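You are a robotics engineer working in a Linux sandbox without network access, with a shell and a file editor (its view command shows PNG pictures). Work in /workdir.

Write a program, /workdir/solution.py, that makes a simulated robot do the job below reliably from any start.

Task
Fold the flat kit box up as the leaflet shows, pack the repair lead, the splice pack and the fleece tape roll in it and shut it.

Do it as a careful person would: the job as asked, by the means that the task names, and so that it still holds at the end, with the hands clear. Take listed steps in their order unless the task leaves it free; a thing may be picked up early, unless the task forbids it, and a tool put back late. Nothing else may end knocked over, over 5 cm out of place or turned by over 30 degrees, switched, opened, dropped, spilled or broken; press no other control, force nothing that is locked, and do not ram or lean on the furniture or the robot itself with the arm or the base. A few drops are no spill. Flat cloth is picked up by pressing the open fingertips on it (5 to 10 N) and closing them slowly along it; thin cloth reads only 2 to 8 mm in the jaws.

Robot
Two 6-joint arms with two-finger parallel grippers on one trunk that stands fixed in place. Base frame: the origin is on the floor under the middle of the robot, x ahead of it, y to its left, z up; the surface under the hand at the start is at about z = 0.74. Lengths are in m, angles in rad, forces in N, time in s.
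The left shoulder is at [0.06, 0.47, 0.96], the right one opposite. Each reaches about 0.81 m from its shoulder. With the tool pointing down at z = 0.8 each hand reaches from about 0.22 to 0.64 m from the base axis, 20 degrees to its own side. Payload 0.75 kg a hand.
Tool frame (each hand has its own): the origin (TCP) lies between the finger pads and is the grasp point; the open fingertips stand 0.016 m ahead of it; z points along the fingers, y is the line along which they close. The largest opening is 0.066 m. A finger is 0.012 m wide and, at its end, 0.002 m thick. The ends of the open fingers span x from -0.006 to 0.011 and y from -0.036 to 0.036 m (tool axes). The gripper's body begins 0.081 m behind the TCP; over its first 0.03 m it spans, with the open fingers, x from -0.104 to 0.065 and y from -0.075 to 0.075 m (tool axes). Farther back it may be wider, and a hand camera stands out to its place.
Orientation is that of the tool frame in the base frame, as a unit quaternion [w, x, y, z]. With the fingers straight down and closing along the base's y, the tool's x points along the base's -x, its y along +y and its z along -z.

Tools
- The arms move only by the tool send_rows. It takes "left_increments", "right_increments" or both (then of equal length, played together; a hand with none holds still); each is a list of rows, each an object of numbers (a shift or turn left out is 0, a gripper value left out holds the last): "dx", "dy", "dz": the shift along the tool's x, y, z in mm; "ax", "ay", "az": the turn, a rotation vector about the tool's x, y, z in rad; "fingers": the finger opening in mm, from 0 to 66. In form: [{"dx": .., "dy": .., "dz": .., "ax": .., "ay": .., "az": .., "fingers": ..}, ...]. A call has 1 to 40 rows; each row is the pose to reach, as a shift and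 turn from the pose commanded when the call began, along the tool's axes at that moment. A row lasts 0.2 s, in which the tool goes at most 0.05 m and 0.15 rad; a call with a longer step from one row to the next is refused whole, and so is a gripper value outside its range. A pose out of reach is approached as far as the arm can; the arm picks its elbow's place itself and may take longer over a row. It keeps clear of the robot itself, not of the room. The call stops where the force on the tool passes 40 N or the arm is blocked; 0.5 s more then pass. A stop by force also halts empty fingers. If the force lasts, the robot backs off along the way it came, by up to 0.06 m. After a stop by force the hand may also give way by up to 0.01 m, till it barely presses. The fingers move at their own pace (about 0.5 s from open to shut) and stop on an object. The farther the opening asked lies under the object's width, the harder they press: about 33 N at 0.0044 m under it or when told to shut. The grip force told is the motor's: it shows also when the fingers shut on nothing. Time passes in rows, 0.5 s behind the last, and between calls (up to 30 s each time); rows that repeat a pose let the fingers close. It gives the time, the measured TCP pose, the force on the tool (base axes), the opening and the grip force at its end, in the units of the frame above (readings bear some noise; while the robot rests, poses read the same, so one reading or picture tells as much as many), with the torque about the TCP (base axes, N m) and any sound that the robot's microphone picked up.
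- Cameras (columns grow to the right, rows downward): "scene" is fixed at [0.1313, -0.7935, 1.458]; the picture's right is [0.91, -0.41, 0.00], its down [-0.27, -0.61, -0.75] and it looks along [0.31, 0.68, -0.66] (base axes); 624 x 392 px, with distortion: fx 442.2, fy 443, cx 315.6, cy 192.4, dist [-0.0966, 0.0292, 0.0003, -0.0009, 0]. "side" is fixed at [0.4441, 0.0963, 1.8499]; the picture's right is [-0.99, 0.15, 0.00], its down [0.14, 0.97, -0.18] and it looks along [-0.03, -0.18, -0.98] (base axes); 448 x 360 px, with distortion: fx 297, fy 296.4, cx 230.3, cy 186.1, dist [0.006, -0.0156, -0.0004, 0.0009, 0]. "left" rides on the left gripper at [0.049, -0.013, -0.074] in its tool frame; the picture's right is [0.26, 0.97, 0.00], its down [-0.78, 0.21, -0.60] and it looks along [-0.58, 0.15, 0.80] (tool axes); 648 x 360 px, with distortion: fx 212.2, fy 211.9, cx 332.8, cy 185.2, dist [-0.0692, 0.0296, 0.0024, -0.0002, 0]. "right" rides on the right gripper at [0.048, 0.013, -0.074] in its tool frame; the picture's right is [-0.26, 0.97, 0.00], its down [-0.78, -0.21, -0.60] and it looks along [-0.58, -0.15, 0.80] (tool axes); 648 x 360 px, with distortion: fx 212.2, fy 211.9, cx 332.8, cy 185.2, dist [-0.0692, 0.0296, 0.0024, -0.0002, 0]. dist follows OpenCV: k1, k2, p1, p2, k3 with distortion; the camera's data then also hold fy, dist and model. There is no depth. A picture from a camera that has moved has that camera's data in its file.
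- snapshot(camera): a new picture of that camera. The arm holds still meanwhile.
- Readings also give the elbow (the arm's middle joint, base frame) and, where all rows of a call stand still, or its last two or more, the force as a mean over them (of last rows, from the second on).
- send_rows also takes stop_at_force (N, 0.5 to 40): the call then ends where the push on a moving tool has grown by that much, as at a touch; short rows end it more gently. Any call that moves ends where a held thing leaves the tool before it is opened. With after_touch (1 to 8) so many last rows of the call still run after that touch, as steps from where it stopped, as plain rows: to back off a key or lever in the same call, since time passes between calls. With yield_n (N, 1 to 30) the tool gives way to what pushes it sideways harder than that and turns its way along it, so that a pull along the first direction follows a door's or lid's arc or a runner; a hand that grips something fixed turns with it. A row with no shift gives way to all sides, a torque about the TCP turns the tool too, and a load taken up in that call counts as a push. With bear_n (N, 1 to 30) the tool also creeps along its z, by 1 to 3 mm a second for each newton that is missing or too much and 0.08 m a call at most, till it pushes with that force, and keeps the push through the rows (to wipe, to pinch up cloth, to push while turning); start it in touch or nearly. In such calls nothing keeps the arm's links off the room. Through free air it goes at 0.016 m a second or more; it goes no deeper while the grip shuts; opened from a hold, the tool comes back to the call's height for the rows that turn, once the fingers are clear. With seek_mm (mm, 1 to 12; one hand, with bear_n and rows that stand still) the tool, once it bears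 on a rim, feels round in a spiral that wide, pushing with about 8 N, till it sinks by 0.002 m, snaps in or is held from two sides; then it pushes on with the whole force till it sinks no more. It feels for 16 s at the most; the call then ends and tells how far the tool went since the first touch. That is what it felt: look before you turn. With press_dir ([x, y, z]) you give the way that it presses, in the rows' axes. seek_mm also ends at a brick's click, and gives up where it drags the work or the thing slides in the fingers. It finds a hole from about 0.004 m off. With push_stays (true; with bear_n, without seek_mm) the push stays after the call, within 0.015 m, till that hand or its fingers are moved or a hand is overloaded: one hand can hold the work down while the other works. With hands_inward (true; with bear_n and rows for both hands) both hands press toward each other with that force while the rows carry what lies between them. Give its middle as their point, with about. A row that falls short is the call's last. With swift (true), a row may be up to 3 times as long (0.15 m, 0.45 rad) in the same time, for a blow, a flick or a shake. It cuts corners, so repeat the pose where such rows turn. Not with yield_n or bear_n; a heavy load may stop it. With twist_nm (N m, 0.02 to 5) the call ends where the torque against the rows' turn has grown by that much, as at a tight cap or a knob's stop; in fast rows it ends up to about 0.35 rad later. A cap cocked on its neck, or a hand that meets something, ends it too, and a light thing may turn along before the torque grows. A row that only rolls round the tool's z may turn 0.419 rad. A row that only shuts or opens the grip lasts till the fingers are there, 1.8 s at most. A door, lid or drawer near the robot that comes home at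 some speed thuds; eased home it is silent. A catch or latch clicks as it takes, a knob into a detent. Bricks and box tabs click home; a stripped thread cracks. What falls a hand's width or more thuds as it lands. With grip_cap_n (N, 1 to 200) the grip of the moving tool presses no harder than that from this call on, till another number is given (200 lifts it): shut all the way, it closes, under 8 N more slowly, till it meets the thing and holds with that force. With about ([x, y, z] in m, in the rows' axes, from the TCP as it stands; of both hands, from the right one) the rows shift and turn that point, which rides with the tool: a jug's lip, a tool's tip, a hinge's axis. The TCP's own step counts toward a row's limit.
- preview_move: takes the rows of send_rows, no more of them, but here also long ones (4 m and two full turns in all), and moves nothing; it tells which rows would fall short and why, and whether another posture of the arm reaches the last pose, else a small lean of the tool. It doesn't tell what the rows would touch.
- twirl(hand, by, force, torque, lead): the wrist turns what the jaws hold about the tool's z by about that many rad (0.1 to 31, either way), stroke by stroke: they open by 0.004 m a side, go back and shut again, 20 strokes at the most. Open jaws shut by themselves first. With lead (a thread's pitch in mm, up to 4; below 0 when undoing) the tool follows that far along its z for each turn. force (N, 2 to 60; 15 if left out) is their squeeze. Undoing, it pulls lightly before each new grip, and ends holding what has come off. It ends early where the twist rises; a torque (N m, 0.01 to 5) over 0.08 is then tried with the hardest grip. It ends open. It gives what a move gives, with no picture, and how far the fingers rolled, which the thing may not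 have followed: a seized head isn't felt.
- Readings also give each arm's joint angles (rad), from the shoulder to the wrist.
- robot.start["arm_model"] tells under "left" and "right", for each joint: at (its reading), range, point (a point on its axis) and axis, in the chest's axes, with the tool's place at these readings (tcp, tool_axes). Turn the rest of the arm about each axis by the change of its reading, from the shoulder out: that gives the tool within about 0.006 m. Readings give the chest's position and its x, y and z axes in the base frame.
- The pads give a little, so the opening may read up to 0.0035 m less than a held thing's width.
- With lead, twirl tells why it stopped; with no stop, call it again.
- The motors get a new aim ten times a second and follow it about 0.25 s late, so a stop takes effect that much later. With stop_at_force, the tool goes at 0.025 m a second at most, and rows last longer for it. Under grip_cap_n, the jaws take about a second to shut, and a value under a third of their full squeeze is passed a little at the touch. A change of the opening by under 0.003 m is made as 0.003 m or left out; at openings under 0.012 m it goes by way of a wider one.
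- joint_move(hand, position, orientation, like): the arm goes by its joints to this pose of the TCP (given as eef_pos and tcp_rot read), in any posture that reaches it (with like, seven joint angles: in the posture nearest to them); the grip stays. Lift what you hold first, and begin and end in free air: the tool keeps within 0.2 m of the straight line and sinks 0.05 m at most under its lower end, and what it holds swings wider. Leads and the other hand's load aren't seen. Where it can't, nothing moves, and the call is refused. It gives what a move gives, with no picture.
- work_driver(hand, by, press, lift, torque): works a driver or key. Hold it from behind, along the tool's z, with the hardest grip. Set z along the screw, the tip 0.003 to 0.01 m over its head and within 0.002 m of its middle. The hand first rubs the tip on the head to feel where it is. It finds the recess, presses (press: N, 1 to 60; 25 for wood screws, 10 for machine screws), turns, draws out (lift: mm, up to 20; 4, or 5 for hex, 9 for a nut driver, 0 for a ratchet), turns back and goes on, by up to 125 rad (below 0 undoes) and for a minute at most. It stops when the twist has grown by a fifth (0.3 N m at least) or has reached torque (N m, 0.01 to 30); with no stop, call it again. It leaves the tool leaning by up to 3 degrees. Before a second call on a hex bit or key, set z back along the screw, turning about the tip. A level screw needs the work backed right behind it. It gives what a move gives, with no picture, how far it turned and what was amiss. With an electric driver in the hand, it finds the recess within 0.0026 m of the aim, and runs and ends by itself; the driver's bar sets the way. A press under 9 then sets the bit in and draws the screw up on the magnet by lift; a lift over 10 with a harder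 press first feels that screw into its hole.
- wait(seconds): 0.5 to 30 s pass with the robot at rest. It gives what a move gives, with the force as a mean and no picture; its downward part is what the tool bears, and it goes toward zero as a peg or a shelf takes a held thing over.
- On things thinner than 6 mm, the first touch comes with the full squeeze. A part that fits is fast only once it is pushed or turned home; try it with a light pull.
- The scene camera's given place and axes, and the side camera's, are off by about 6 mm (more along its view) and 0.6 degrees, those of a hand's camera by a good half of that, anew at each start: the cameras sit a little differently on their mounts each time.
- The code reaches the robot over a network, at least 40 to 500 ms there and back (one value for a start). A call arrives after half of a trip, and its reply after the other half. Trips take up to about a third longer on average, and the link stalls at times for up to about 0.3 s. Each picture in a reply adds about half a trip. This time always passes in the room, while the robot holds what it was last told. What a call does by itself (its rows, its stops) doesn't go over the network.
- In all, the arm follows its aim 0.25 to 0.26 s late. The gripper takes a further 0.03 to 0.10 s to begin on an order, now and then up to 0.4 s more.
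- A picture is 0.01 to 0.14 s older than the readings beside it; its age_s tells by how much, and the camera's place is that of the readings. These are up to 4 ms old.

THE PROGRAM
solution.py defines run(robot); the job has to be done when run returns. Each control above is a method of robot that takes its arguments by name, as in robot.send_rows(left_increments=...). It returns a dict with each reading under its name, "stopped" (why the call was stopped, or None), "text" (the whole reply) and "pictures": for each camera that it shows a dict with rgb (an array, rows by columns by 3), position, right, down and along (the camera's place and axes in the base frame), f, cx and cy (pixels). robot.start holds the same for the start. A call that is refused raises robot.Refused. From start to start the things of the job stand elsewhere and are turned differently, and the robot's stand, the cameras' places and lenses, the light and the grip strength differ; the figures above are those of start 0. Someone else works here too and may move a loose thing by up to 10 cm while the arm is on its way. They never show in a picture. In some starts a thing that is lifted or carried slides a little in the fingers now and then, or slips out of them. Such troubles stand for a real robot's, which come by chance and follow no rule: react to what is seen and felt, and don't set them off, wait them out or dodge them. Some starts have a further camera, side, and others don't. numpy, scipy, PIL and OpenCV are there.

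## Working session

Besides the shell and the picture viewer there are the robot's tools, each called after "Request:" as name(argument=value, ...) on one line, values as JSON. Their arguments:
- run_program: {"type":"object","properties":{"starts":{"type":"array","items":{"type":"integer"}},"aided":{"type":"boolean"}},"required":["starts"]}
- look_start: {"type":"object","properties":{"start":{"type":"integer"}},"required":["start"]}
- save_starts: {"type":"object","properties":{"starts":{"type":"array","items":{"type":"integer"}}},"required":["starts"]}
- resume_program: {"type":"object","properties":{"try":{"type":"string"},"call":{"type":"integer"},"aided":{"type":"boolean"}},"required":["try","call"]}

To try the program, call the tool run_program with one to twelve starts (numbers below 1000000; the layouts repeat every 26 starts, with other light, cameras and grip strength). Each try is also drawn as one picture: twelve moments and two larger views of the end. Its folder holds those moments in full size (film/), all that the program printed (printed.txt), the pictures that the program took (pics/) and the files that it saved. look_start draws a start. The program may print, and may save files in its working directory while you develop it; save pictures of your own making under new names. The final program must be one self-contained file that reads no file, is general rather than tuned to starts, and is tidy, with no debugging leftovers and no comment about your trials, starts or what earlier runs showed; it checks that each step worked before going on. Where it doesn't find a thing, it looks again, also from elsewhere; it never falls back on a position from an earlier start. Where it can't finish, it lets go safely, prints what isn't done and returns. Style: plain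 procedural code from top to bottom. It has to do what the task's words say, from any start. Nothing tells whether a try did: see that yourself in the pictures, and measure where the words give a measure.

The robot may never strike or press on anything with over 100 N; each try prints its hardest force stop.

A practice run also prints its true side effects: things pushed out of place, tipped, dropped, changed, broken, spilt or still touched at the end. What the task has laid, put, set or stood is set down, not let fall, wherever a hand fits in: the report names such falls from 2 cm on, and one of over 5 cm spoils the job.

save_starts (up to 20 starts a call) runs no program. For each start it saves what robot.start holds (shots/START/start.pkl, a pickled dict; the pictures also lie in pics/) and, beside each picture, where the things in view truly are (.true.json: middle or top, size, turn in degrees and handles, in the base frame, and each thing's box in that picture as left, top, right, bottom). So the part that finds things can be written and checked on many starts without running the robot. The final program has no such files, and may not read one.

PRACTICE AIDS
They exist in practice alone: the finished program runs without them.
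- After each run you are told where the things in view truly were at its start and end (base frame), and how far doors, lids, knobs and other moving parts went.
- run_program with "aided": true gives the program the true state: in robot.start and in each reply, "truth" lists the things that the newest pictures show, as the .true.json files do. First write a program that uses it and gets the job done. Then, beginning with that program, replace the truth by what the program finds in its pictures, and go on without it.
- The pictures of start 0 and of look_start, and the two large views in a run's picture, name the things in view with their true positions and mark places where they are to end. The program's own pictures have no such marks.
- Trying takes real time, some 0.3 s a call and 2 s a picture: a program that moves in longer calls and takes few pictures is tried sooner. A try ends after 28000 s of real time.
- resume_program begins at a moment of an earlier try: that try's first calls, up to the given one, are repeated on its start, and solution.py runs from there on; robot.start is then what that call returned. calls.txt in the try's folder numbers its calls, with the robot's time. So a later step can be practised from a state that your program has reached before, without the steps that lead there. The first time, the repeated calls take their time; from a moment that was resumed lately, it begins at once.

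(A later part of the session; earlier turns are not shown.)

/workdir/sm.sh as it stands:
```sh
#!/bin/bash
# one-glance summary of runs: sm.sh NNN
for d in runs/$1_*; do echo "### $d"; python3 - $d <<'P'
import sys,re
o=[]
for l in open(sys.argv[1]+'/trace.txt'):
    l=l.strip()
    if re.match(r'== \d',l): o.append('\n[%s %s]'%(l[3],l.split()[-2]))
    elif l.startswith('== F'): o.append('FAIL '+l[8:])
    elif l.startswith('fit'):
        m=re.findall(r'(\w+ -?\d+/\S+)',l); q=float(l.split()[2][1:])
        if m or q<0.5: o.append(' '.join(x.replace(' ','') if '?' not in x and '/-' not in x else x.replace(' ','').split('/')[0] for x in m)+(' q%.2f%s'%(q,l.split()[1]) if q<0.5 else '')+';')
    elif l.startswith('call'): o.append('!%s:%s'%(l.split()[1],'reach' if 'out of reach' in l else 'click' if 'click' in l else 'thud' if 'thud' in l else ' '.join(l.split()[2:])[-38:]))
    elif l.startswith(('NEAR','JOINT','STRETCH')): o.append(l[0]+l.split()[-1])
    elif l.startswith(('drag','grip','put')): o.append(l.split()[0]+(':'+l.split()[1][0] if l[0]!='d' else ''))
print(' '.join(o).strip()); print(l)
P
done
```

```bash
cd /workdir && ./sm.sh 067
```

```text
### runs/067_start11
[0 #0] 
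[1 #16] grip:f put:f grip:s put:s 
[2 #92] !110:ed in row 6 (left hand): force at 40 N nesi8; nesi22; N175 N176 nesi85/85 nefrea-8 nebaea-7; fasi22; fasi91/89 fafrea-23 fabaea-20; 
[3 #242] nesi83 fasi81/80 nefrea83/82 fafrea89/86; nesi86 fasi91 nebaea85/92 fabaea86/93; 
[4 #305] fr41/39; !362:click 
[5 #370] newi22; !408:ed in row 2 (left hand): force at 40 N newi19/22; newi95/95; fawi22; fawi99/98; fl23/24; fl63/64; 
[6 #559] ba38 li-2; 
[7 #593] grip:r put:r grip:s put:s grip:f put:f 
[8 #660] ba37; ba80/88 li96/94;
== end Fbe=89 Ffe=90 Nbe=89 Nfe=90 bw=88 flap=85 fw=90 in=98 top=82 |399 1 741 179 t0
### runs/067_start12
[0 #0] 
[1 #16] 
[2 #45] nesi17; nesi85 nefrea-9 nebaea-10; fasi22; fasi94/94 fafrea-39 fabaea-38; 
[3 #153] nesi82 fasi85/84 nefrea85/84 fafrea91/88; nesi85 fasi93 nebaea85/93 fabaea92/96; 
[4 #216] fr41/40; !288:click 
[5 #296] newi19; newi95/94; fawi22; fawi95/94; fl21/23; fl66/64; 
[6 #462] ba38 li-3; 
[7 #496] grip:r put:r grip:s put:s grip:f put:f 
[8 #563] ba37; N583 ba83/88 li94/94;
== end Fbe=89 Ffe=90 Nbe=89 Nfe=90 bw=88 flap=85 fw=90 in=98 top=81 |401 10 741 -180 t0
### runs/067_start14
[0 #0] 
[1 #16] grip:r put:r grip:s put:s 
[2 #104] nesi13; nesi24; J178 J179 J180 J181 N188 nesi89/87 nefrea-13 nebaea-12; N203 fasi21; fasi88/88 fafrea-14 fabaea-14; 
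[3 #254] nesi82 fasi81/80 nefrea84/83 fafrea86/85; nesi88 fasi88/88 nebaea86/94 fabaea87/94; 
[4 #317] fr39/39; !375:click 
[5 #383] newi16; newi93/92; fawi21; fawi92/92; fl21/23; fl62/61; 
[6 #539] ba40 li-5; 
[7 #573] grip:r put:r grip:s put:s grip:f put:f grip:s put:s 
[8 #662] ba39; ba86/88 li92/94;
== end Fbe=89 Ffe=90 Nbe=89 Nfe=90 bw=88 flap=85 fw=90 in=96 top=83 |416 -7 741 179 t0
### runs/067_start15
[0 #0] 
[1 #16] 
[2 #45] nesi10; nesi23; N126 N127 N128 N129 nesi87/87 nefrea-12 nebaea-12; fasi24; fasi87/87 fafrea-13 fabaea-12; 
[3 #195] nesi84 fasi81/80 nefrea83/82 fafrea86/85; nesi88 fasi87 nebaea87/92 fabaea87/93; 
[4 #258] fr41/40; !316:click 
[5 #324] newi20; !373:ed in row 2 (left hand): force at 40 N newi19/21; newi94/94; fawi20; fawi101/100; fl21/23; fl63/62; 
[6 #512] ba39 li-4; 
[7 #546] grip:r put:r grip:s put:s grip:f put:f grip:s put:s 
[8 #643] ba38; ba82/88 li95/94;
== end Fbe=89 Ffe=90 Nbe=89 Nfe=90 bw=88 flap=85 fw=90 in=98 top=81 |402 -2 741 180 t0
### runs/067_start16
[0 #0] 
[1 #16] grip:f put:f 
[2 #63] nesi10; nesi20; J145 nesi86/86 nefrea-10 nebaea-9; fasi23; fasi89/88 fafrea-15 fabaea-15; 
[3 #218] nesi83 fasi81/80 nefrea83/83 fafrea91/87; nesi87 fasi89 nebaea93/94 fabaea86/92; 
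[4 #281] fr40/39; !339:click 
[5 #347] newi23; newi94/95; fawi25; fawi96/96; fl24/25; fl64/61; 
[6 #513] ba35 li-0; 
[7 #547] grip:r put:r grip:s put:s grip:f put:f 
[8 #614] ba35; N634 ba86/88 li91/94;
== end Fbe=89 Ffe=90 Nbe=90 Nfe=90 bw=88 flap=85 fw=90 in=98 top=81 |408 6 741 -179 t0
### runs/067_start18
[0 #0] 
[1 #16] !37:ed in row 6 (left hand): force at 43 N !38:ed in row 3 (left hand): force at 47 N grip:r grip:r put:r grip:s put:s 
[2 #113] nesi9; !179:ed in row 1 (left hand): force at 40 N nesi19; J195 N199 N200 N201 N202 nesi89/87 nefrea-14 nebaea-13; fasi22; fasi91/92 fafrea-34 fabaea-32; 
[3 #268] nesi84 fasi83/82 nefrea80/80 fafrea90/88; nesi88 fasi93 nebaea84/90 fabaea90/97; 
[4 #331] fr39/38; !389:click 
[5 #397] newi19; newi93/93; fawi22; fawi98/97; fl20/23; fl63/63; 
[6 #564] ba36 li-1; 
[7 #598] grip:r put:r grip:s put:s  q0.48#641; grip:f put:f 
[8 #665] ba35; ba86/88 li92/94;
== end Fbe=89 Ffe=90 Nbe=89 Nfe=90 bw=88 flap=85 fw=90 in=97 top=82 |407 7 741 179 t0
### runs/067_start19
[0 #0] 
[1 #16] grip:f put:f grip:s put:s 
[2 #104] nesi0; nesi6; nesi19; N220 N221 nesi87/86 nefrea-10 nebaea-9; fasi23; fasi94/94 fafrea-39 fabaea-37; 
[3 #287] nesi81 fasi84/84 nefrea84/82 fafrea90/87; nesi87 fasi93 nebaea86/92 fabaea89/96; 
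[4 #350] fr41/39; !415:click 
[5 #423] newi22; newi92/92; fawi20; fawi99/98; fl24/24; fl66/63; 
[6 #601] ba38 li-3; 
[7 #635] grip:r put:r grip:s put:s grip:f put:f 
[8 #702] ba37; ba83/88 li95/94;
== end Fbe=90 Ffe=90 Nbe=89 Nfe=90 bw=88 flap=85 fw=90 in=98 top=81 |410 3 741 -180 t0
### runs/067_start22
[0 #0] 
[1 #16] grip:s put:s 
[2 #63] nesi22; J97 J98 J99 J100 nesi87 nefrea-13 nebaea-12; N122 fasi23; fasi88/88 fafrea-15 fabaea-13; 
[3 #173] nesi81 fasi80 nefrea86/84 fafrea87/85; nesi87 fasi88 nebaea85/92 fabaea86/92; 
[4 #236] fr39/38; !301:click 
[5 #309] newi19; newi96/94; fawi20; fawi96/96; fl22/23; fl65/63; 
[6 #465] ba38 li-3; 
[7 #499] grip:r put:r grip:s put:s grip:f put:f 
[8 #566] ba37; ba83/88 li95/94;
== end Fbe=89 Ffe=90 Nbe=90 Nfe=90 bw=88 flap=85 fw=90 in=98 top=80 |406 0 741 179 t0
```

```bash
cd /workdir && ls && cat mk.py && wc -l src/*.py
```

```text
__pycache__
an1.py
an10.py
an11.py
an2.py
an3.py
an4.py
an5.py
an6.py
an7.py
an8.py
an9.py
an_b.py
an_carve.py
an_f.py
an_i.py
an_j.py
an_j2.py
an_j3.py
an_k.py
an_l.py
an_lay.py
an_lay2.py
an_m.py
an_p.py
an_r.py
an_s.py
an_t.py
an_u.py
b.sh
clean_066.py
geo0.py
jt.py
keep_055.py
mk.py
pics
rect0.py
runs
sheet.py
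shots
sm.sh
solution.py
src
start0
tk.sh
tr.sh
v
"""Builds the clean solution.py from src."""
import re
text=''
for f in ('geo','cal','mot','trk','see','fold','lid','pack','job'):
    text+=open('/workdir/src/%s.py'%f).read().strip('\n')+'\n\n\n'
out=[]
for l in text.split('\n'):
    if re.match(r"\s*(note\w*|show)\(",l) or l.startswith(('import pickle','LOG =','np.set_printoptions')): continue
    out.append(l)
text='\n'.join(out).rstrip('\n')+'\n'
open('/workdir/solution.py','w').write(text)
compile(text,'solution.py','exec')
   184 src/cal.py
   107 src/dev.py
    16 src/e1.py
    10 src/e10.py
    13 src/e11.py
    10 src/e12.py
    13 src/e13.py
    13 src/e14.py
    10 src/e15.py
    22 src/e16.py
    25 src/e17.py
    22 src/e18.py
    11 src/e19.py
    28 src/e2.py
    23 src/e20.py
    15 src/e21.py
    25 src/e22.py
     7 src/e23.py
     6 src/e24.py
     5 src/e25.py
     5 src/e26.py
     9 src/e27.py
     5 src/e28.py
    26 src/e29.py
    15 src/e3.py
    10 src/e30.py
     2 src/e31.py
    21 src/e32.py
     3 src/e33.py
    23 src/e4.py
    28 src/e5.py
    35 src/e6.py
    28 src/e7.py
     9 src/e8.py
    15 src/e9.py
   377 src/fold.py
   243 src/fold_old.py
   251 src/fold_sweep.py
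   111 src/geo.py
   166 src/job.py
    71 src/lib0.py
   122 src/lid.py
    99 src/lid_v1.py
   190 src/mot.py
    76 src/mot0.py
   238 src/pack.py
   106 src/see.py
   195 src/trk.py
    44 src/vis0.py
  3088 total
```

```bash
cd /workdir && python3 mk.py && wc -l solution.py && sed -n 1,520p solution.py
```

```text
1648 solution.py
import re
import cv2
import numpy as np
from scipy import ndimage as ndi
from scipy.spatial.transform import Rotation as Rot

HANDS = ('left', 'right')
SIGN = {'left': -1.0, 'right': 1.0}
SHOULDER = {'left': np.array([0.06, 0.47, 0.96]), 'right': np.array([0.06, -0.47, 0.96])}
TABLE = 0.74
CARD = 0.003
W = {}


def vec(*a):
    return np.array(a, float)


def unit(v):
    return np.asarray(v, float) / np.linalg.norm(v)


def rv(v):
    return cv2.Rodrigues(np.asarray(v, float))[0]


def rx(a):
    return rv([a, 0, 0])


def ry(a):
    return rv([0, a, 0])


def rz(a):
    return rv([0, 0, a])


def rotvec(R):
    return Rot.from_matrix(R).as_rotvec()


def fk(h, q):
    s = SIGN[h]
    upper = rz(s * q[0]) @ ry(q[1])
    fore = upper @ ry(q[2])
    wrist = fore @ rz(s * q[3]) @ ry(q[4])
    return SHOULDER[h] + upper @ [0.06, 0, 0.3] + fore[:, 2] * 0.3 + wrist[:, 2] * 0.1997, wrist @ rz(s * q[5])


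def ik(h, p, R):
    s = SIGN[h]
    w = p - R[:, 2] * 0.1997 - SHOULDER[h]
    upper, knee = np.hypot(0.06, 0.3), np.arctan2(0.06, 0.3)
    heading = np.arctan2(w[1], w[0])
    bend = np.arccos(np.clip((w @ w - upper ** 2 - 0.09) / (0.6 * upper), -1, 1))
    lean = np.arctan2(np.hypot(w[0], w[1]), w[2]) - np.arctan2(0.3 * np.sin(bend), upper + 0.3 * np.cos(bend))
    M = (rz(heading) @ ry(lean + bend)).T @ R
    return vec(s * heading, lean - knee, bend + knee, s * np.arctan2(M[1, 2], M[0, 2]),
               np.arccos(np.clip(M[2, 2], -1, 1)), s * np.arctan2(M[2, 1], -M[2, 0]))


def stretch(h, p, R):
    return np.linalg.norm(p - R[:, 2] * 0.1997 - SHOULDER[h])


def read(h, r=None):
    r = r or W['now']
    q = r[h + '_tcp_rot']
    return np.array(r[h + '_eef_pos']), Rot.from_quat([q[1], q[2], q[3], q[0]]).as_matrix()


def read_joints(h, r=None):
    return np.array((r or W['now'])[h + '_joint angles'])[[0, 1, 3, 4, 5, 6]]


def project(pic, q):
    z = np.maximum(q[..., 2], 1e-3)
    x, y = q[..., 0] / z, q[..., 1] / z
    k1, k2, p1, p2, k3 = pic['dist']
    r2 = np.minimum(x * x + y * y, 6)
    g = 1 + r2 * (k1 + r2 * (k2 + r2 * k3))
    return np.stack([pic['f'] * (x * g + 2 * p1 * x * y + p2 * (r2 + 2 * x * x)) + pic['cx'],
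                     pic['fy'] * (y * g + p1 * (r2 + 2 * y * y) + 2 * p2 * x * y) + pic['cy']], -1)


def unproject(pic, uv):
    K = np.array([[pic['f'], 0, pic['cx']], [0, pic['fy'], pic['cy']], [0, 0, 1]])
    xy = cv2.undistortPointsIter(np.reshape(uv, (-1, 1, 2)).astype(float), K, np.array(pic['dist'], float),
                                 None, None, (3, 30, 1e-9)).reshape(-1, 2)
    return np.c_[xy, np.ones(len(xy))]


def in_view(pic, q, uv, border=3):
    rows, cols = pic['rgb'].shape[:2]
    return ((q[..., 2] > 0.02) & (np.hypot(q[..., 0], q[..., 1]) < 2.3 * q[..., 2]) & (uv[..., 0] > border)
            & (uv[..., 0] < cols - 1 - border) & (uv[..., 1] > border) & (uv[..., 1] < rows - 1 - border))


def sample(image, uv):
    uv = uv.astype(np.float32)
    return cv2.remap(image, uv[..., 0], uv[..., 1], cv2.INTER_LINEAR, borderMode=cv2.BORDER_REPLICATE)


def jacobian(h, q):
    p, R = fk(h, q)
    moved = [fk(h, q + e * 1e-5) for e in np.eye(6)]
    return np.array([np.r_[p1 - p, rotvec(R1 @ R.T)] for p1, R1 in moved]).T * 1e5


HALF = [(0, -201.7), (38, -201.7), (39.5, -204.7), (71, -204.7), (72.5, -201.7), (96.2, -201.7), (99, -156.2),
        (99, -149.5), (102.5, -149.5), (102.5, -101.5), (104.5, -101.5), (104.5, -157.2), (137.9, -157.2),
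        (147.9, -138.1), (147.9, -98.2), (149.9, -98.2), (149.9, 98.2), (147.9, 98.2), (147.9, 136.1),
        (137.9, 155.5), (104.5, 155.5), (104.5, 101.5), (102.5, 101.5), (102.5, 149.7), (98.5, 149.7), (98.5, 157.7),
        (111.2, 162.9), (122.7, 175.1), (137.3, 200.7), (137.3, 322.4), (98.2, 338.1), (98.2, 343.3), (93, 343.3),
        (80.8, 384.7), (0, 384.7)]
OUTLINE = np.array(HALF + [(-x, y) for x, y in HALF[-2:0:-1]]) / 1e3
HAND_SPREAD = np.r_[0.02, 0.01, 0.01, 0.035, 0.035, 0.035, 0.005, 0.005, 0.003, 0.003, 0.005, [0.004] * 3]
NUDGE_SPREAD = np.r_[[0.0006] * 3, [0.002] * 3]
MOUNT = {'left': (-0.5438, -0.4179, 1.2643), 'right': (-0.4483, -0.5822, 1.7595)}
FINGER_SHAPES = np.array([[[-9.0, 35.0, -4.0], [-1.6, 33.0, 16.0], [8.7, 33.1, 16.1], [12.4, 42.8, -4.0]],
                          [[-7.6, 34.1, -4.0], [-1.7, 32.9, 16.0], [8.5, 32.9, 16.0], [12.7, 41.0, -4.0]]]) / 1e3
FIXED_SPREAD = np.r_[0.006, 0.006, 0.012, [0.01] * 3]


def outline_samples():
    points, normals = [], []
    for a, b in zip(OUTLINE, np.roll(OUTLINE, -1, 0)):
        length = np.linalg.norm(b - a)
        if length < 0.008 or (0.1 < abs(a[0]) < 0.106 and a[0] == b[0]):
            continue
        t = (b - a) / length
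        for s in np.linspace(0.002, length - 0.002, max(2, int(length / 0.005))):
            points.append([*(a + t * s), CARD])
            normals.append([t[1], -t[0], 0])
    return np.array(points), np.array(normals)


def prepare(pic, name, r):
    u, _, vt = np.linalg.svd(np.array([pic['right'], pic['down'], pic['along']], float).T)
    pic = dict(pic, name=name, told=(np.array(pic['position'], float), u @ vt), nudge=np.zeros(6))
    if name in HANDS:
        pic['q'] = read_joints(name, r)
        pic['opening'] = r[name + '_grip_width']
    rgb = cv2.GaussianBlur(pic['rgb'].astype(np.float32), (0, 0), 0.6)
    pic['red'], pic['value'] = rgb[..., 0].copy(), rgb.max(2)
    pic['warm'] = (rgb[..., 0] - rgb[..., 2]) / (rgb[..., 0] + rgb[..., 2] + 30)
    pic['tan'] = (rgb[..., 0] - rgb[..., 2]) / (cv2.dilate(rgb[..., 0] + rgb[..., 2], np.ones((5, 5))) + 30)
    pic['violet'] = (rgb[..., 2] + 0.8 * rgb[..., 0] - 1.8 * rgb[..., 1]) / (rgb.sum(2) + 30)
    return pic


def bent(h, q, cal):
    load = vec(0, np.sin(q[1] + 0.2) + 0.7 * np.sin(q[1] + q[2]) - 1.3, np.sin(q[1] + q[2]) - 0.9, 0, 0, 0)
    return q + cal[:6] + load * vec(0, cal[6], cal[7], 0, 0, 0)


def mount(h, cal):
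    R = rv(MOUNT[h])
    return vec(0.0487, 0.013 * SIGN[h], -0.0742) + R @ cal[-6:-3], R @ rv(cal[-3:])


def camera(pic, cal=None, nudge=None):
    name = pic['name']
    cal = W['cal'][name] if cal is None else cal
    nudge = pic['nudge'] if nudge is None else nudge
    if name in HANDS:
        (p, R), (c, M) = fk(name, bent(name, pic['q'], cal)), mount(name, cal)
        c, R = p + R @ c, R @ M
    else:
        c, R = pic['told']
        c, R = c + R @ cal[:3], R @ rv(cal[3:])
    return c + nudge[:3], rv(nudge[3:]) @ R


def finger_edges(h, opening):
    points, ahead = [], []
    for shape, side in zip(FINGER_SHAPES, (SIGN[h], -SIGN[h])):
        g = (shape + [0, opening / 2 - 0.033, 0]) * [1, side, 1]
        for a, b, count in zip(g, g[1:], (8, 5, 8)):
            for t in np.linspace(0.17, 0.85, count):
                points.append(a + (b - a) * t)
                ahead.append(unit(b - a) * side)
    return np.array(points), np.array(ahead)


def finger_targets(pic, cal, reach):
    points, ahead = finger_edges(pic['name'], pic['opening'])
    c, R = mount(pic['name'], cal)
    uv = project(pic, (points - c) @ R)
    along = project(pic, (points + ahead * 1e-3 - c) @ R) - uv
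    n = along[:, ::-1] * [1, -1] / np.linalg.norm(along, axis=1)[:, None]
    s = np.arange(-reach - 2, reach + 2.01, 0.5)
    value = sample(pic['value'], uv[:, None] + n[:, None] * s[None, :, None])
    ok, shift = peak((value[:, 6:-2] - value[:, 2:-6]) * (value[:, :-8] < 70), s[4:-4], 20)
    return points[ok], (uv + n * shift[:, None])[ok], n[ok]


def peak(rise, s, least):
    k = np.argmax(rise * (1 - 0.3 * np.abs(s) / s[-1]), 1)
    i = np.arange(len(k))
    ok = (rise[i, k] > least) & (k > 0) & (k < len(s) - 1)
    k = np.clip(k, 1, len(s) - 2)
    a, b, c = rise[i, k - 1], rise[i, k], rise[i, k + 1]
    return ok, s[k] + (s[1] - s[0]) * np.clip(0.5 * (a - c) / np.minimum(a - 2 * b + c, -1e-6), -1, 1)


def placed(box, points):
    return points @ rz(box[2]).T + [box[0], box[1], TABLE]


def find_blank(pics):
    step = 0.005
    X, Y = np.meshgrid(np.arange(-0.1, 1.0, step), np.arange(-0.8, 0.8, step))
    grid = np.stack([X, Y, 0 * X + TABLE], -1)
    votes = np.zeros(X.shape, np.float32)
    for pic in pics:
        c, R = camera(pic)
        q = (grid - c) @ R
        uv = project(pic, q)
        warm, red = sample(pic['warm'], uv), sample(pic['red'], uv)
        votes += in_view(pic, q, uv) * (1.0 * ((warm > 0.1) & (red > 90)) - (warm < -0.12))
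    best = (-1e9, None)
    for yaw in np.radians(np.arange(0, 360, 2)):
        shape = np.zeros((181, 181), np.uint8)
        corners = (OUTLINE - [0, 0.09]) @ rz(yaw)[:2, :2].T / step + 90
        cv2.fillPoly(shape, [np.round(corners * 16).astype(np.int32)], 1, shift=4)
        pattern = 3.0 * shape - 2.0 * cv2.dilate(shape, np.ones((9, 9)))
        score = cv2.matchTemplate(votes, pattern.astype(np.float32), cv2.TM_CCORR) / shape.sum()
        i, j = np.unravel_index(score.argmax(), score.shape)
        if score[i, j] > best[0]:
            best = (score[i, j], vec(X[i + 90, j + 90] + 0.09 * np.sin(yaw), Y[i + 90, j + 90] - 0.09 * np.cos(yaw), yaw))
    return best[1] if best[0] > 0.3 else None


def edge_targets(pic, cam, points, normals, reach):
    c, R = cam
    q = (points - c) @ R
    uv = project(pic, q)
    along = project(pic, (points + np.cross([0, 0, 1e-3], normals) - c) @ R) - uv
    n = along[:, ::-1] * [1, -1] / (np.linalg.norm(along, axis=1)[:, None] + 1e-9)
    n *= np.sign(((project(pic, (points + normals * 1e-3 - c) @ R) - uv) * n).sum(1))[:, None]
    s = np.arange(-reach - 4, reach + 4.01, 0.5)
    line = uv[:, None] + n[:, None] * s[None, :, None]
    warm, red = sample(pic['warm'], line), sample(pic['red'], line)
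    drop = (red[:, 6:-10] - red[:, 10:-6]) * (warm[:, :-16] > 0.07) * (warm[:, 16:] < -0.04)
    ok, shift = peak(drop, s[8:-8], 12)
    return ok & in_view(pic, q, uv, 5), uv + n * shift[:, None], n


def linearise(miss, y):
    r = miss(y)
    return r, np.stack([miss(y + e * 1e-5) - r for e in np.eye(len(y))], 1) * 1e5


def calibrate(pics, reaches):
    names = list(W['cal'])
    spread = np.concatenate([[0.05, 0.05, 0.2]] + [HAND_SPREAD if n in HANDS else FIXED_SPREAD for n in names]
                            + [NUDGE_SPREAD * (1 if p['name'] in HANDS else 0.01) for p in pics])
    ends = 3 + np.cumsum([0] + [len(W['cal'][n]) for n in names])
    x = np.concatenate([W['box']] + [W['cal'][n] for n in names] + [p['nudge'] for p in pics])
    mean = np.r_[x[:3], np.zeros(len(x) - 3)]
    points, normals = outline_samples()
    for reach in reaches:
        A, b, misses = np.diag(spread ** -2.0), (mean - x) / spread ** 2, []
        for i, pic in enumerate(pics):
            k = names.index(pic['name'])
            own = np.r_[0:3, ends[k]:ends[k + 1], ends[-1] + 6 * i + np.arange(6)]
            y = x[own]
            span = reach if pic['name'] in HANDS else max(3, reach / 3)
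            ok, target, n = edge_targets(pic, camera(pic, y[3:-6], y[-6:]), placed(y, points), normals @ rz(y[2]).T, span)
            if pic['name'] in HANDS:
                tips, tip_target, tip_n = finger_targets(pic, y[3:-6], min(reach, 16))

            def miss(y):
                c, R = camera(pic, y[3:-6], y[-6:])
                r = ((project(pic, (placed(y, points[ok]) - c) @ R) - target[ok]) * n[ok]).sum(1)
                if pic['name'] in HANDS:
                    c, R = mount(pic['name'], y[3:-6])
                    r = np.r_[r, ((project(pic, (tips - c) @ R) - tip_target) * tip_n).sum(1)]
                return r
            if ok.sum() < 20:
                continue
            r, J = linearise(miss, y)
            w = 1 / (1 + (r / max(0.6, span / 5)) ** 2) / max(1.5, span / 2) ** 2
            A[np.ix_(own, own)] += J.T @ (J * w[:, None])
            b[own] -= J.T @ (w * r)
            misses.append((pic['name'], int(ok.sum()), round(float(np.median(np.abs(r))), 2)))
        x = x + np.linalg.solve(A, b)
    W['box'] = x[:3]
    W['cal'] = {n: x[ends[k]:ends[k + 1]] for k, n in enumerate(names)}
    for pic, nudge in zip(pics, x[ends[-1]:].reshape(-1, 6)):
        pic['nudge'] = nudge
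    return misses


TIP = vec(0.0035, 0, 0.016)
LAG = np.array([[4, 28, 10, 4, 6, 4], [-4, -12, -10, -4, -4, -4]]) / 1e3
UP = vec(0, 0, 1)
STIFFNESS = vec(200, 260, 280, 100, 100, 20)


def aim(z, x):
    z = unit(z)
    y = unit(np.cross(z, x))
    return np.c_[np.cross(y, z), y, z]


def send(paths, **options):
    """Plays the hands' poses; a stop because card gave way between the fingers only interrupts them."""
    count = max(len(path) for path in paths.values())
    paths = {h: path + path[-1:] * (count - len(path)) for h, path in paths.items()}
    while any(paths.values()):
        args = {}
        for h, path in paths.items():
            p0, R0 = W['cmd'][h]
            rows = [np.r_[R0.T @ (p - p0) * 1e3, rotvec(R0.T @ R), np.clip(fingers, 0, 66)] for p, R, fingers in path[:40]]
            args[h + '_increments'] = [dict(zip(('dx', 'dy', 'dz', 'ax', 'ay', 'az', 'fingers'), map(float, row))) for row in rows]
        r = W['now'] = W['robot'].send_rows(**args, **options)
        W['cmd'].update({h: path[:40][-1][:2] for h, path in paths.items()})
        W['clicks'] += r['text'].count('click')
        if not r['stopped'] and 'out of reach' not in r['text']:
            paths = {h: path[40:] for h, path in paths.items()}
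            continue
        W['cmd'].update({h: read(h) for h in paths})
        gave = re.search(r'row (\d+).*left the tool', r['stopped'] or '')
        if not gave or W['load']:
            for h in paths:
                W['push'][h], W['aim'][h] = np.zeros(3), (*tip(h), W['aim'][h][2])
            return False
        for h, path in paths.items():
            rest = path[min(int(gave[1]), len(path) - 1):]
            paths[h] = [blend((*read(h), rest[0][2]), rest[0], t) for t in (0.35, 0.7)] + rest
    return True


def tip(h):
    p, R = fk(h, bent(h, read_joints(h), W['cal'][h]))
    return p + R @ TIP, R


def motor_joints(h, p, R):
    q = ik(h, p - R @ TIP, R)
    return 2 * q - bent(h, q - W['cal'][h][:6], W['cal'][h]) - W['cal'][h][:6]


def blend(a, b, t):
    return a[0] + (b[0] - a[0]) * t, rv(rotvec(b[1] @ a[1].T) * t) @ a[1], a[2] + (b[2] - a[2]) * t


def between(a, b, step, turn):
    n = int(max(np.linalg.norm(b[0] - a[0]) / step, np.linalg.norm(rotvec(b[1] @ a[1].T)) / turn)) + 1
    return [blend(a, b, t) for t in np.arange(1, n + 1) / n]


def wrist_way(h, a, b, step, turn):
    """The poses from one to another; a wide turn goes the way round that the wrist's range allows."""
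    if np.linalg.norm(rotvec(b[1] @ a[1].T)) < 2:
        return between(a, b, step, turn)
    middle = (a[0] + b[0]) / 2, fk(h, (motor_joints(h, *a[:2]) + motor_joints(h, *b[:2])) / 2)[1], b[2]
    return between(a, middle, step, turn) + between(middle, b, step, turn)


def strain(h, q, force):
    """How far each joint's aim must lead for the fingertips to exert this force."""
    return jacobian(h, q).T @ np.r_[force, np.cross(fk(h, q)[1] @ TIP, force)] / STIFFNESS if force.any() else 0


def follow(routes, step=0.025, turn=0.1, push=None, **options):
    """Moves the fingertips through poses (place, axes, opening in mm), leading each joint by its friction."""
    paths, before = {}, {h: read_joints(h) for h in routes}
    for h, route in routes.items():
        path, last, sent = [], W['aim'][h], (*W['cmd'][h], W['aim'][h][2])
        q0 = motor_joints(h, *last[:2])
        q0 = q0 + strain(h, q0, W['push'][h])
        W['push'][h] = (push or {}).get(h, W['push'][h])
        for goal in route:
            goal = (goal[0], last[1] if goal[1] is None else goal[1], last[2] if goal[2] is None else goal[2])
            for p, R, fingers in wrist_way(h, last, goal, step, turn):
                q = motor_joints(h, p, R)
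                q = q + strain(h, q, W['push'][h])
                way = W['way'][h] = np.clip(W['way'][h] + (q - q0) / 0.002, -1, 1)
                lag = W['lag'][h]
                pose = (*fk(h, q - (lag[0] * (1 - way) + lag[1] * (1 + way)) / 2), fingers)
                path += between(sent, pose, 0.048, 0.145)
                q0, sent = q, pose
            last = goal
        paths[h], W['aim'][h] = path, last
    done = send(paths, **options)
    W['moved'] = {h: read_joints(h) - before[h] for h in routes}
    return done


def learn_lag(h):
    """In free air, learns how far each joint trails its command; what friction can't explain is a command that was reset."""
    lag, way = W['lag'][h], W['way'][h]
    seen = read_joints(h) - ik(h, *W['cmd'][h])
    sliding = (np.abs(way) > 0.99) & (W['moved'].get(h, 0) * way > 0.002)
    likely = np.clip(seen, np.where(sliding & (way < 0), LAG[0], LAG[1]) - 0.014, np.where(sliding & (way > 0), LAG[1], LAG[0]) + 0.014)
    W['cmd'][h] = fk(h, read_joints(h) - likely)
    for j in range(6):
        side = int(way[j] > 0)
        if sliding[j] or (likely[j] - lag[side, j]) * way[j] < 0:
            lag[side, j] += 0.8 * (likely[j] - lag[side, j])


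def miss_by(h):
    return tip(h)[0] - W['aim'][h][0]


def correct(h):
    """Makes the next move take up what the hand has missed in free air."""
    learn_lag(h)
    short = motor_joints(h, *W['aim'][h][:2]) - read_joints(h)
    W['way'][h] = np.where(np.abs(short) > 0.0015, np.sign(short), W['way'][h])


def move(h, p, R=None, fingers=None, **options):
    return follow({h: [(p, R, fingers)]}, **options)


def above(pose, mm):
    return (pose[0] + UP * mm / 1e3, *pose[1:])


def land(goals, heights=(26, 16, 8)):
    """Lowers the hands onto their goals in steps that each correct the last."""
    for height in heights:
        follow({h: [above(goal, height)] for h, goal in goals.items()})
        for h in goals:
            correct(h)
    return follow({h: [goal] for h, goal in goals.items()}, step=0.005)


def snap(name):
    r = W['robot'].snapshot(camera=name)
    return prepare(r['pictures'][name], name, W['now'])


def begin(robot):
    W['robot'], W['now'] = robot, robot.start
    W['cal'] = {n: np.zeros(14 if n in HANDS else 6) for n in dict.fromkeys((*HANDS, *robot.start.get('pictures', ())))}
    W['cmd'] = {h: read(h) for h in HANDS}
    W['aim'] = {h: (*tip(h), W['now'][h + '_grip_width'] * 1e3) for h in HANDS}
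    W['push'] = {h: np.zeros(3) for h in HANDS}
    W['way'] = {h: np.zeros(6) for h in HANDS}
    W['lag'] = {h: LAG.copy() for h in HANDS}
    W['moved'], W['things'], W['clicks'] = {}, {}, 0
    W['fold'], W['load'] = dict.fromkeys(NAMES[1:], 0.0), None


def take_sides():
    lid_way = rz(W['box'][2])[:, 1]
    W['far'] = 1.0 if rz(W['box'][2])[0, 0] > 0 else -1.0
    return ('left', 'right') if lid_way[1] < 0 else ('right', 'left')


def way(a, b, z):
    return rz(W['box'][2]) @ vec(a * W['far'], b, z)


def at(a, b, z):
    """A place in mm from the middle of the box floor: a away from the robot, b toward the lid, z over the bench."""
    return way(a, b, z) / 1e3 + [W['box'][0], W['box'][1], TABLE]


def local(p):
    return (p - [W['box'][0], W['box'][1], TABLE]) @ rz(W['box'][2]) * 1e3 * [W['far'], 1, 1]


def tool(lean_a, lean_b, side):
    """Tool axes whose fingers point down, leaning by degrees toward +a and +b, the camera at bearing side (0: +a, 90: +b)."""
    t = np.radians([lean_a, lean_b, side])
    return aim(way(np.tan(t[0]), np.tan(t[1]), -1), way(np.cos(t[2]), np.sin(t[2]), 0))


def by_finger(p, R, toward, opening):
    """The pose that puts the tip of the finger on the side toward at p."""
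    return p - R[:, 1] * np.sign(R[:, 1] @ toward) * opening / 2e3, R, opening


def bear(h, force):
    return follow({h: [W['aim'][h]]}, push={h: np.array(force, float)})


def both(half):
    return half + [(-a, b) for a, b in half[::-1]]


# Each panel of the blank, in mm: the panel it hangs on, its crease's distance from the floor's middle,
# the way it lies from that crease, and its outline.
PANELS = {
    'floor': (None, 0, (0, 0), both([(101.5, -101.5), (101.5, 101.5)])),
    'front': ('floor', 101.5, (0, -1), both([(102.5, -101.5), (102.5, -149.5)])),
    'top': ('front', 149.5, (0, -1), both([(99, -149.5), (99, -156.2)])),
    'inner': ('top', 156.2, (0, -1), both([(99, -156.2), (96.2, -201.7), (72.5, -201.7), (71, -204.7), (39.5, -204.7), (38, -201.7)])),
    'back': ('floor', 101.5, (0, 1), both([(102.5, 101.5), (102.5, 149.7)])),
    'lid': ('back', 149.7, (0, 1), both([(98.3, 149.7), (98.3, 342.7)])),
    'flap': ('lid', 342.7, (0, 1), both([(93, 342.7), (80.8, 384.7)]))}
for side, s in (('near', -1), ('far', 1)):
    PANELS[side + ' side'] = ('floor', 101.5, (s, 0), np.array([(101.5, -98.2), (149.9, -98.2), (149.9, 98.2), (101.5, 98.2)]) * [s, 1])
    PANELS[side + ' front ear'] = (side + ' side', 98.2, (0, -1), np.array(
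        [(104.5, -98.2), (104.5, -157.2), (137.9, -157.2), (147.9, -138.1), (147.9, -98.2)]) * [s, 1])
    PANELS[side + ' back ear'] = (side + ' side', 98.2, (0, 1), np.array(
        [(104.5, 98.2), (104.5, 155.5), (137.9, 155.5), (147.9, 136.1), (147.9, 98.2)]) * [s, 1])
    PANELS[side + ' wing'] = ('lid', 97, (s, 0), np.array(
        [(97, 157.7), (98.5, 157.7), (111.2, 162.9), (122.7, 175.1), (137.3, 200.7), (137.3, 322.4), (97, 338.5)]) * [s, 1])
NAMES = list(PANELS)
SLOT = np.array([(38, -96.8), (73, -96.8), (73, -92.8), (38, -92.8)])


def panel_samples():
    """Points along the panels' edges, their outward normals and their panels; and a map of the flat blank's panels."""
    points, normals, owners, chart = [], [], [], np.full((1300, 700), -1, np.int16)
    shapes = [(k, np.array(PANELS[name][3], float), 1) for k, name in enumerate(NAMES)]
    for k, corners, solid in shapes + [(0, SLOT * [s, 1], -1) for s in (1, -1)]:
        cv2.fillPoly(chart, [np.round(corners * 2 + [350, 450]).astype(np.int32)], k if solid > 0 else -1)
        turning = solid * np.sign(cv2.contourArea(corners.astype(np.float32), True))
        for a, b in zip(corners, np.roll(corners, -1, 0)):
            length = np.linalg.norm(b - a)
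```

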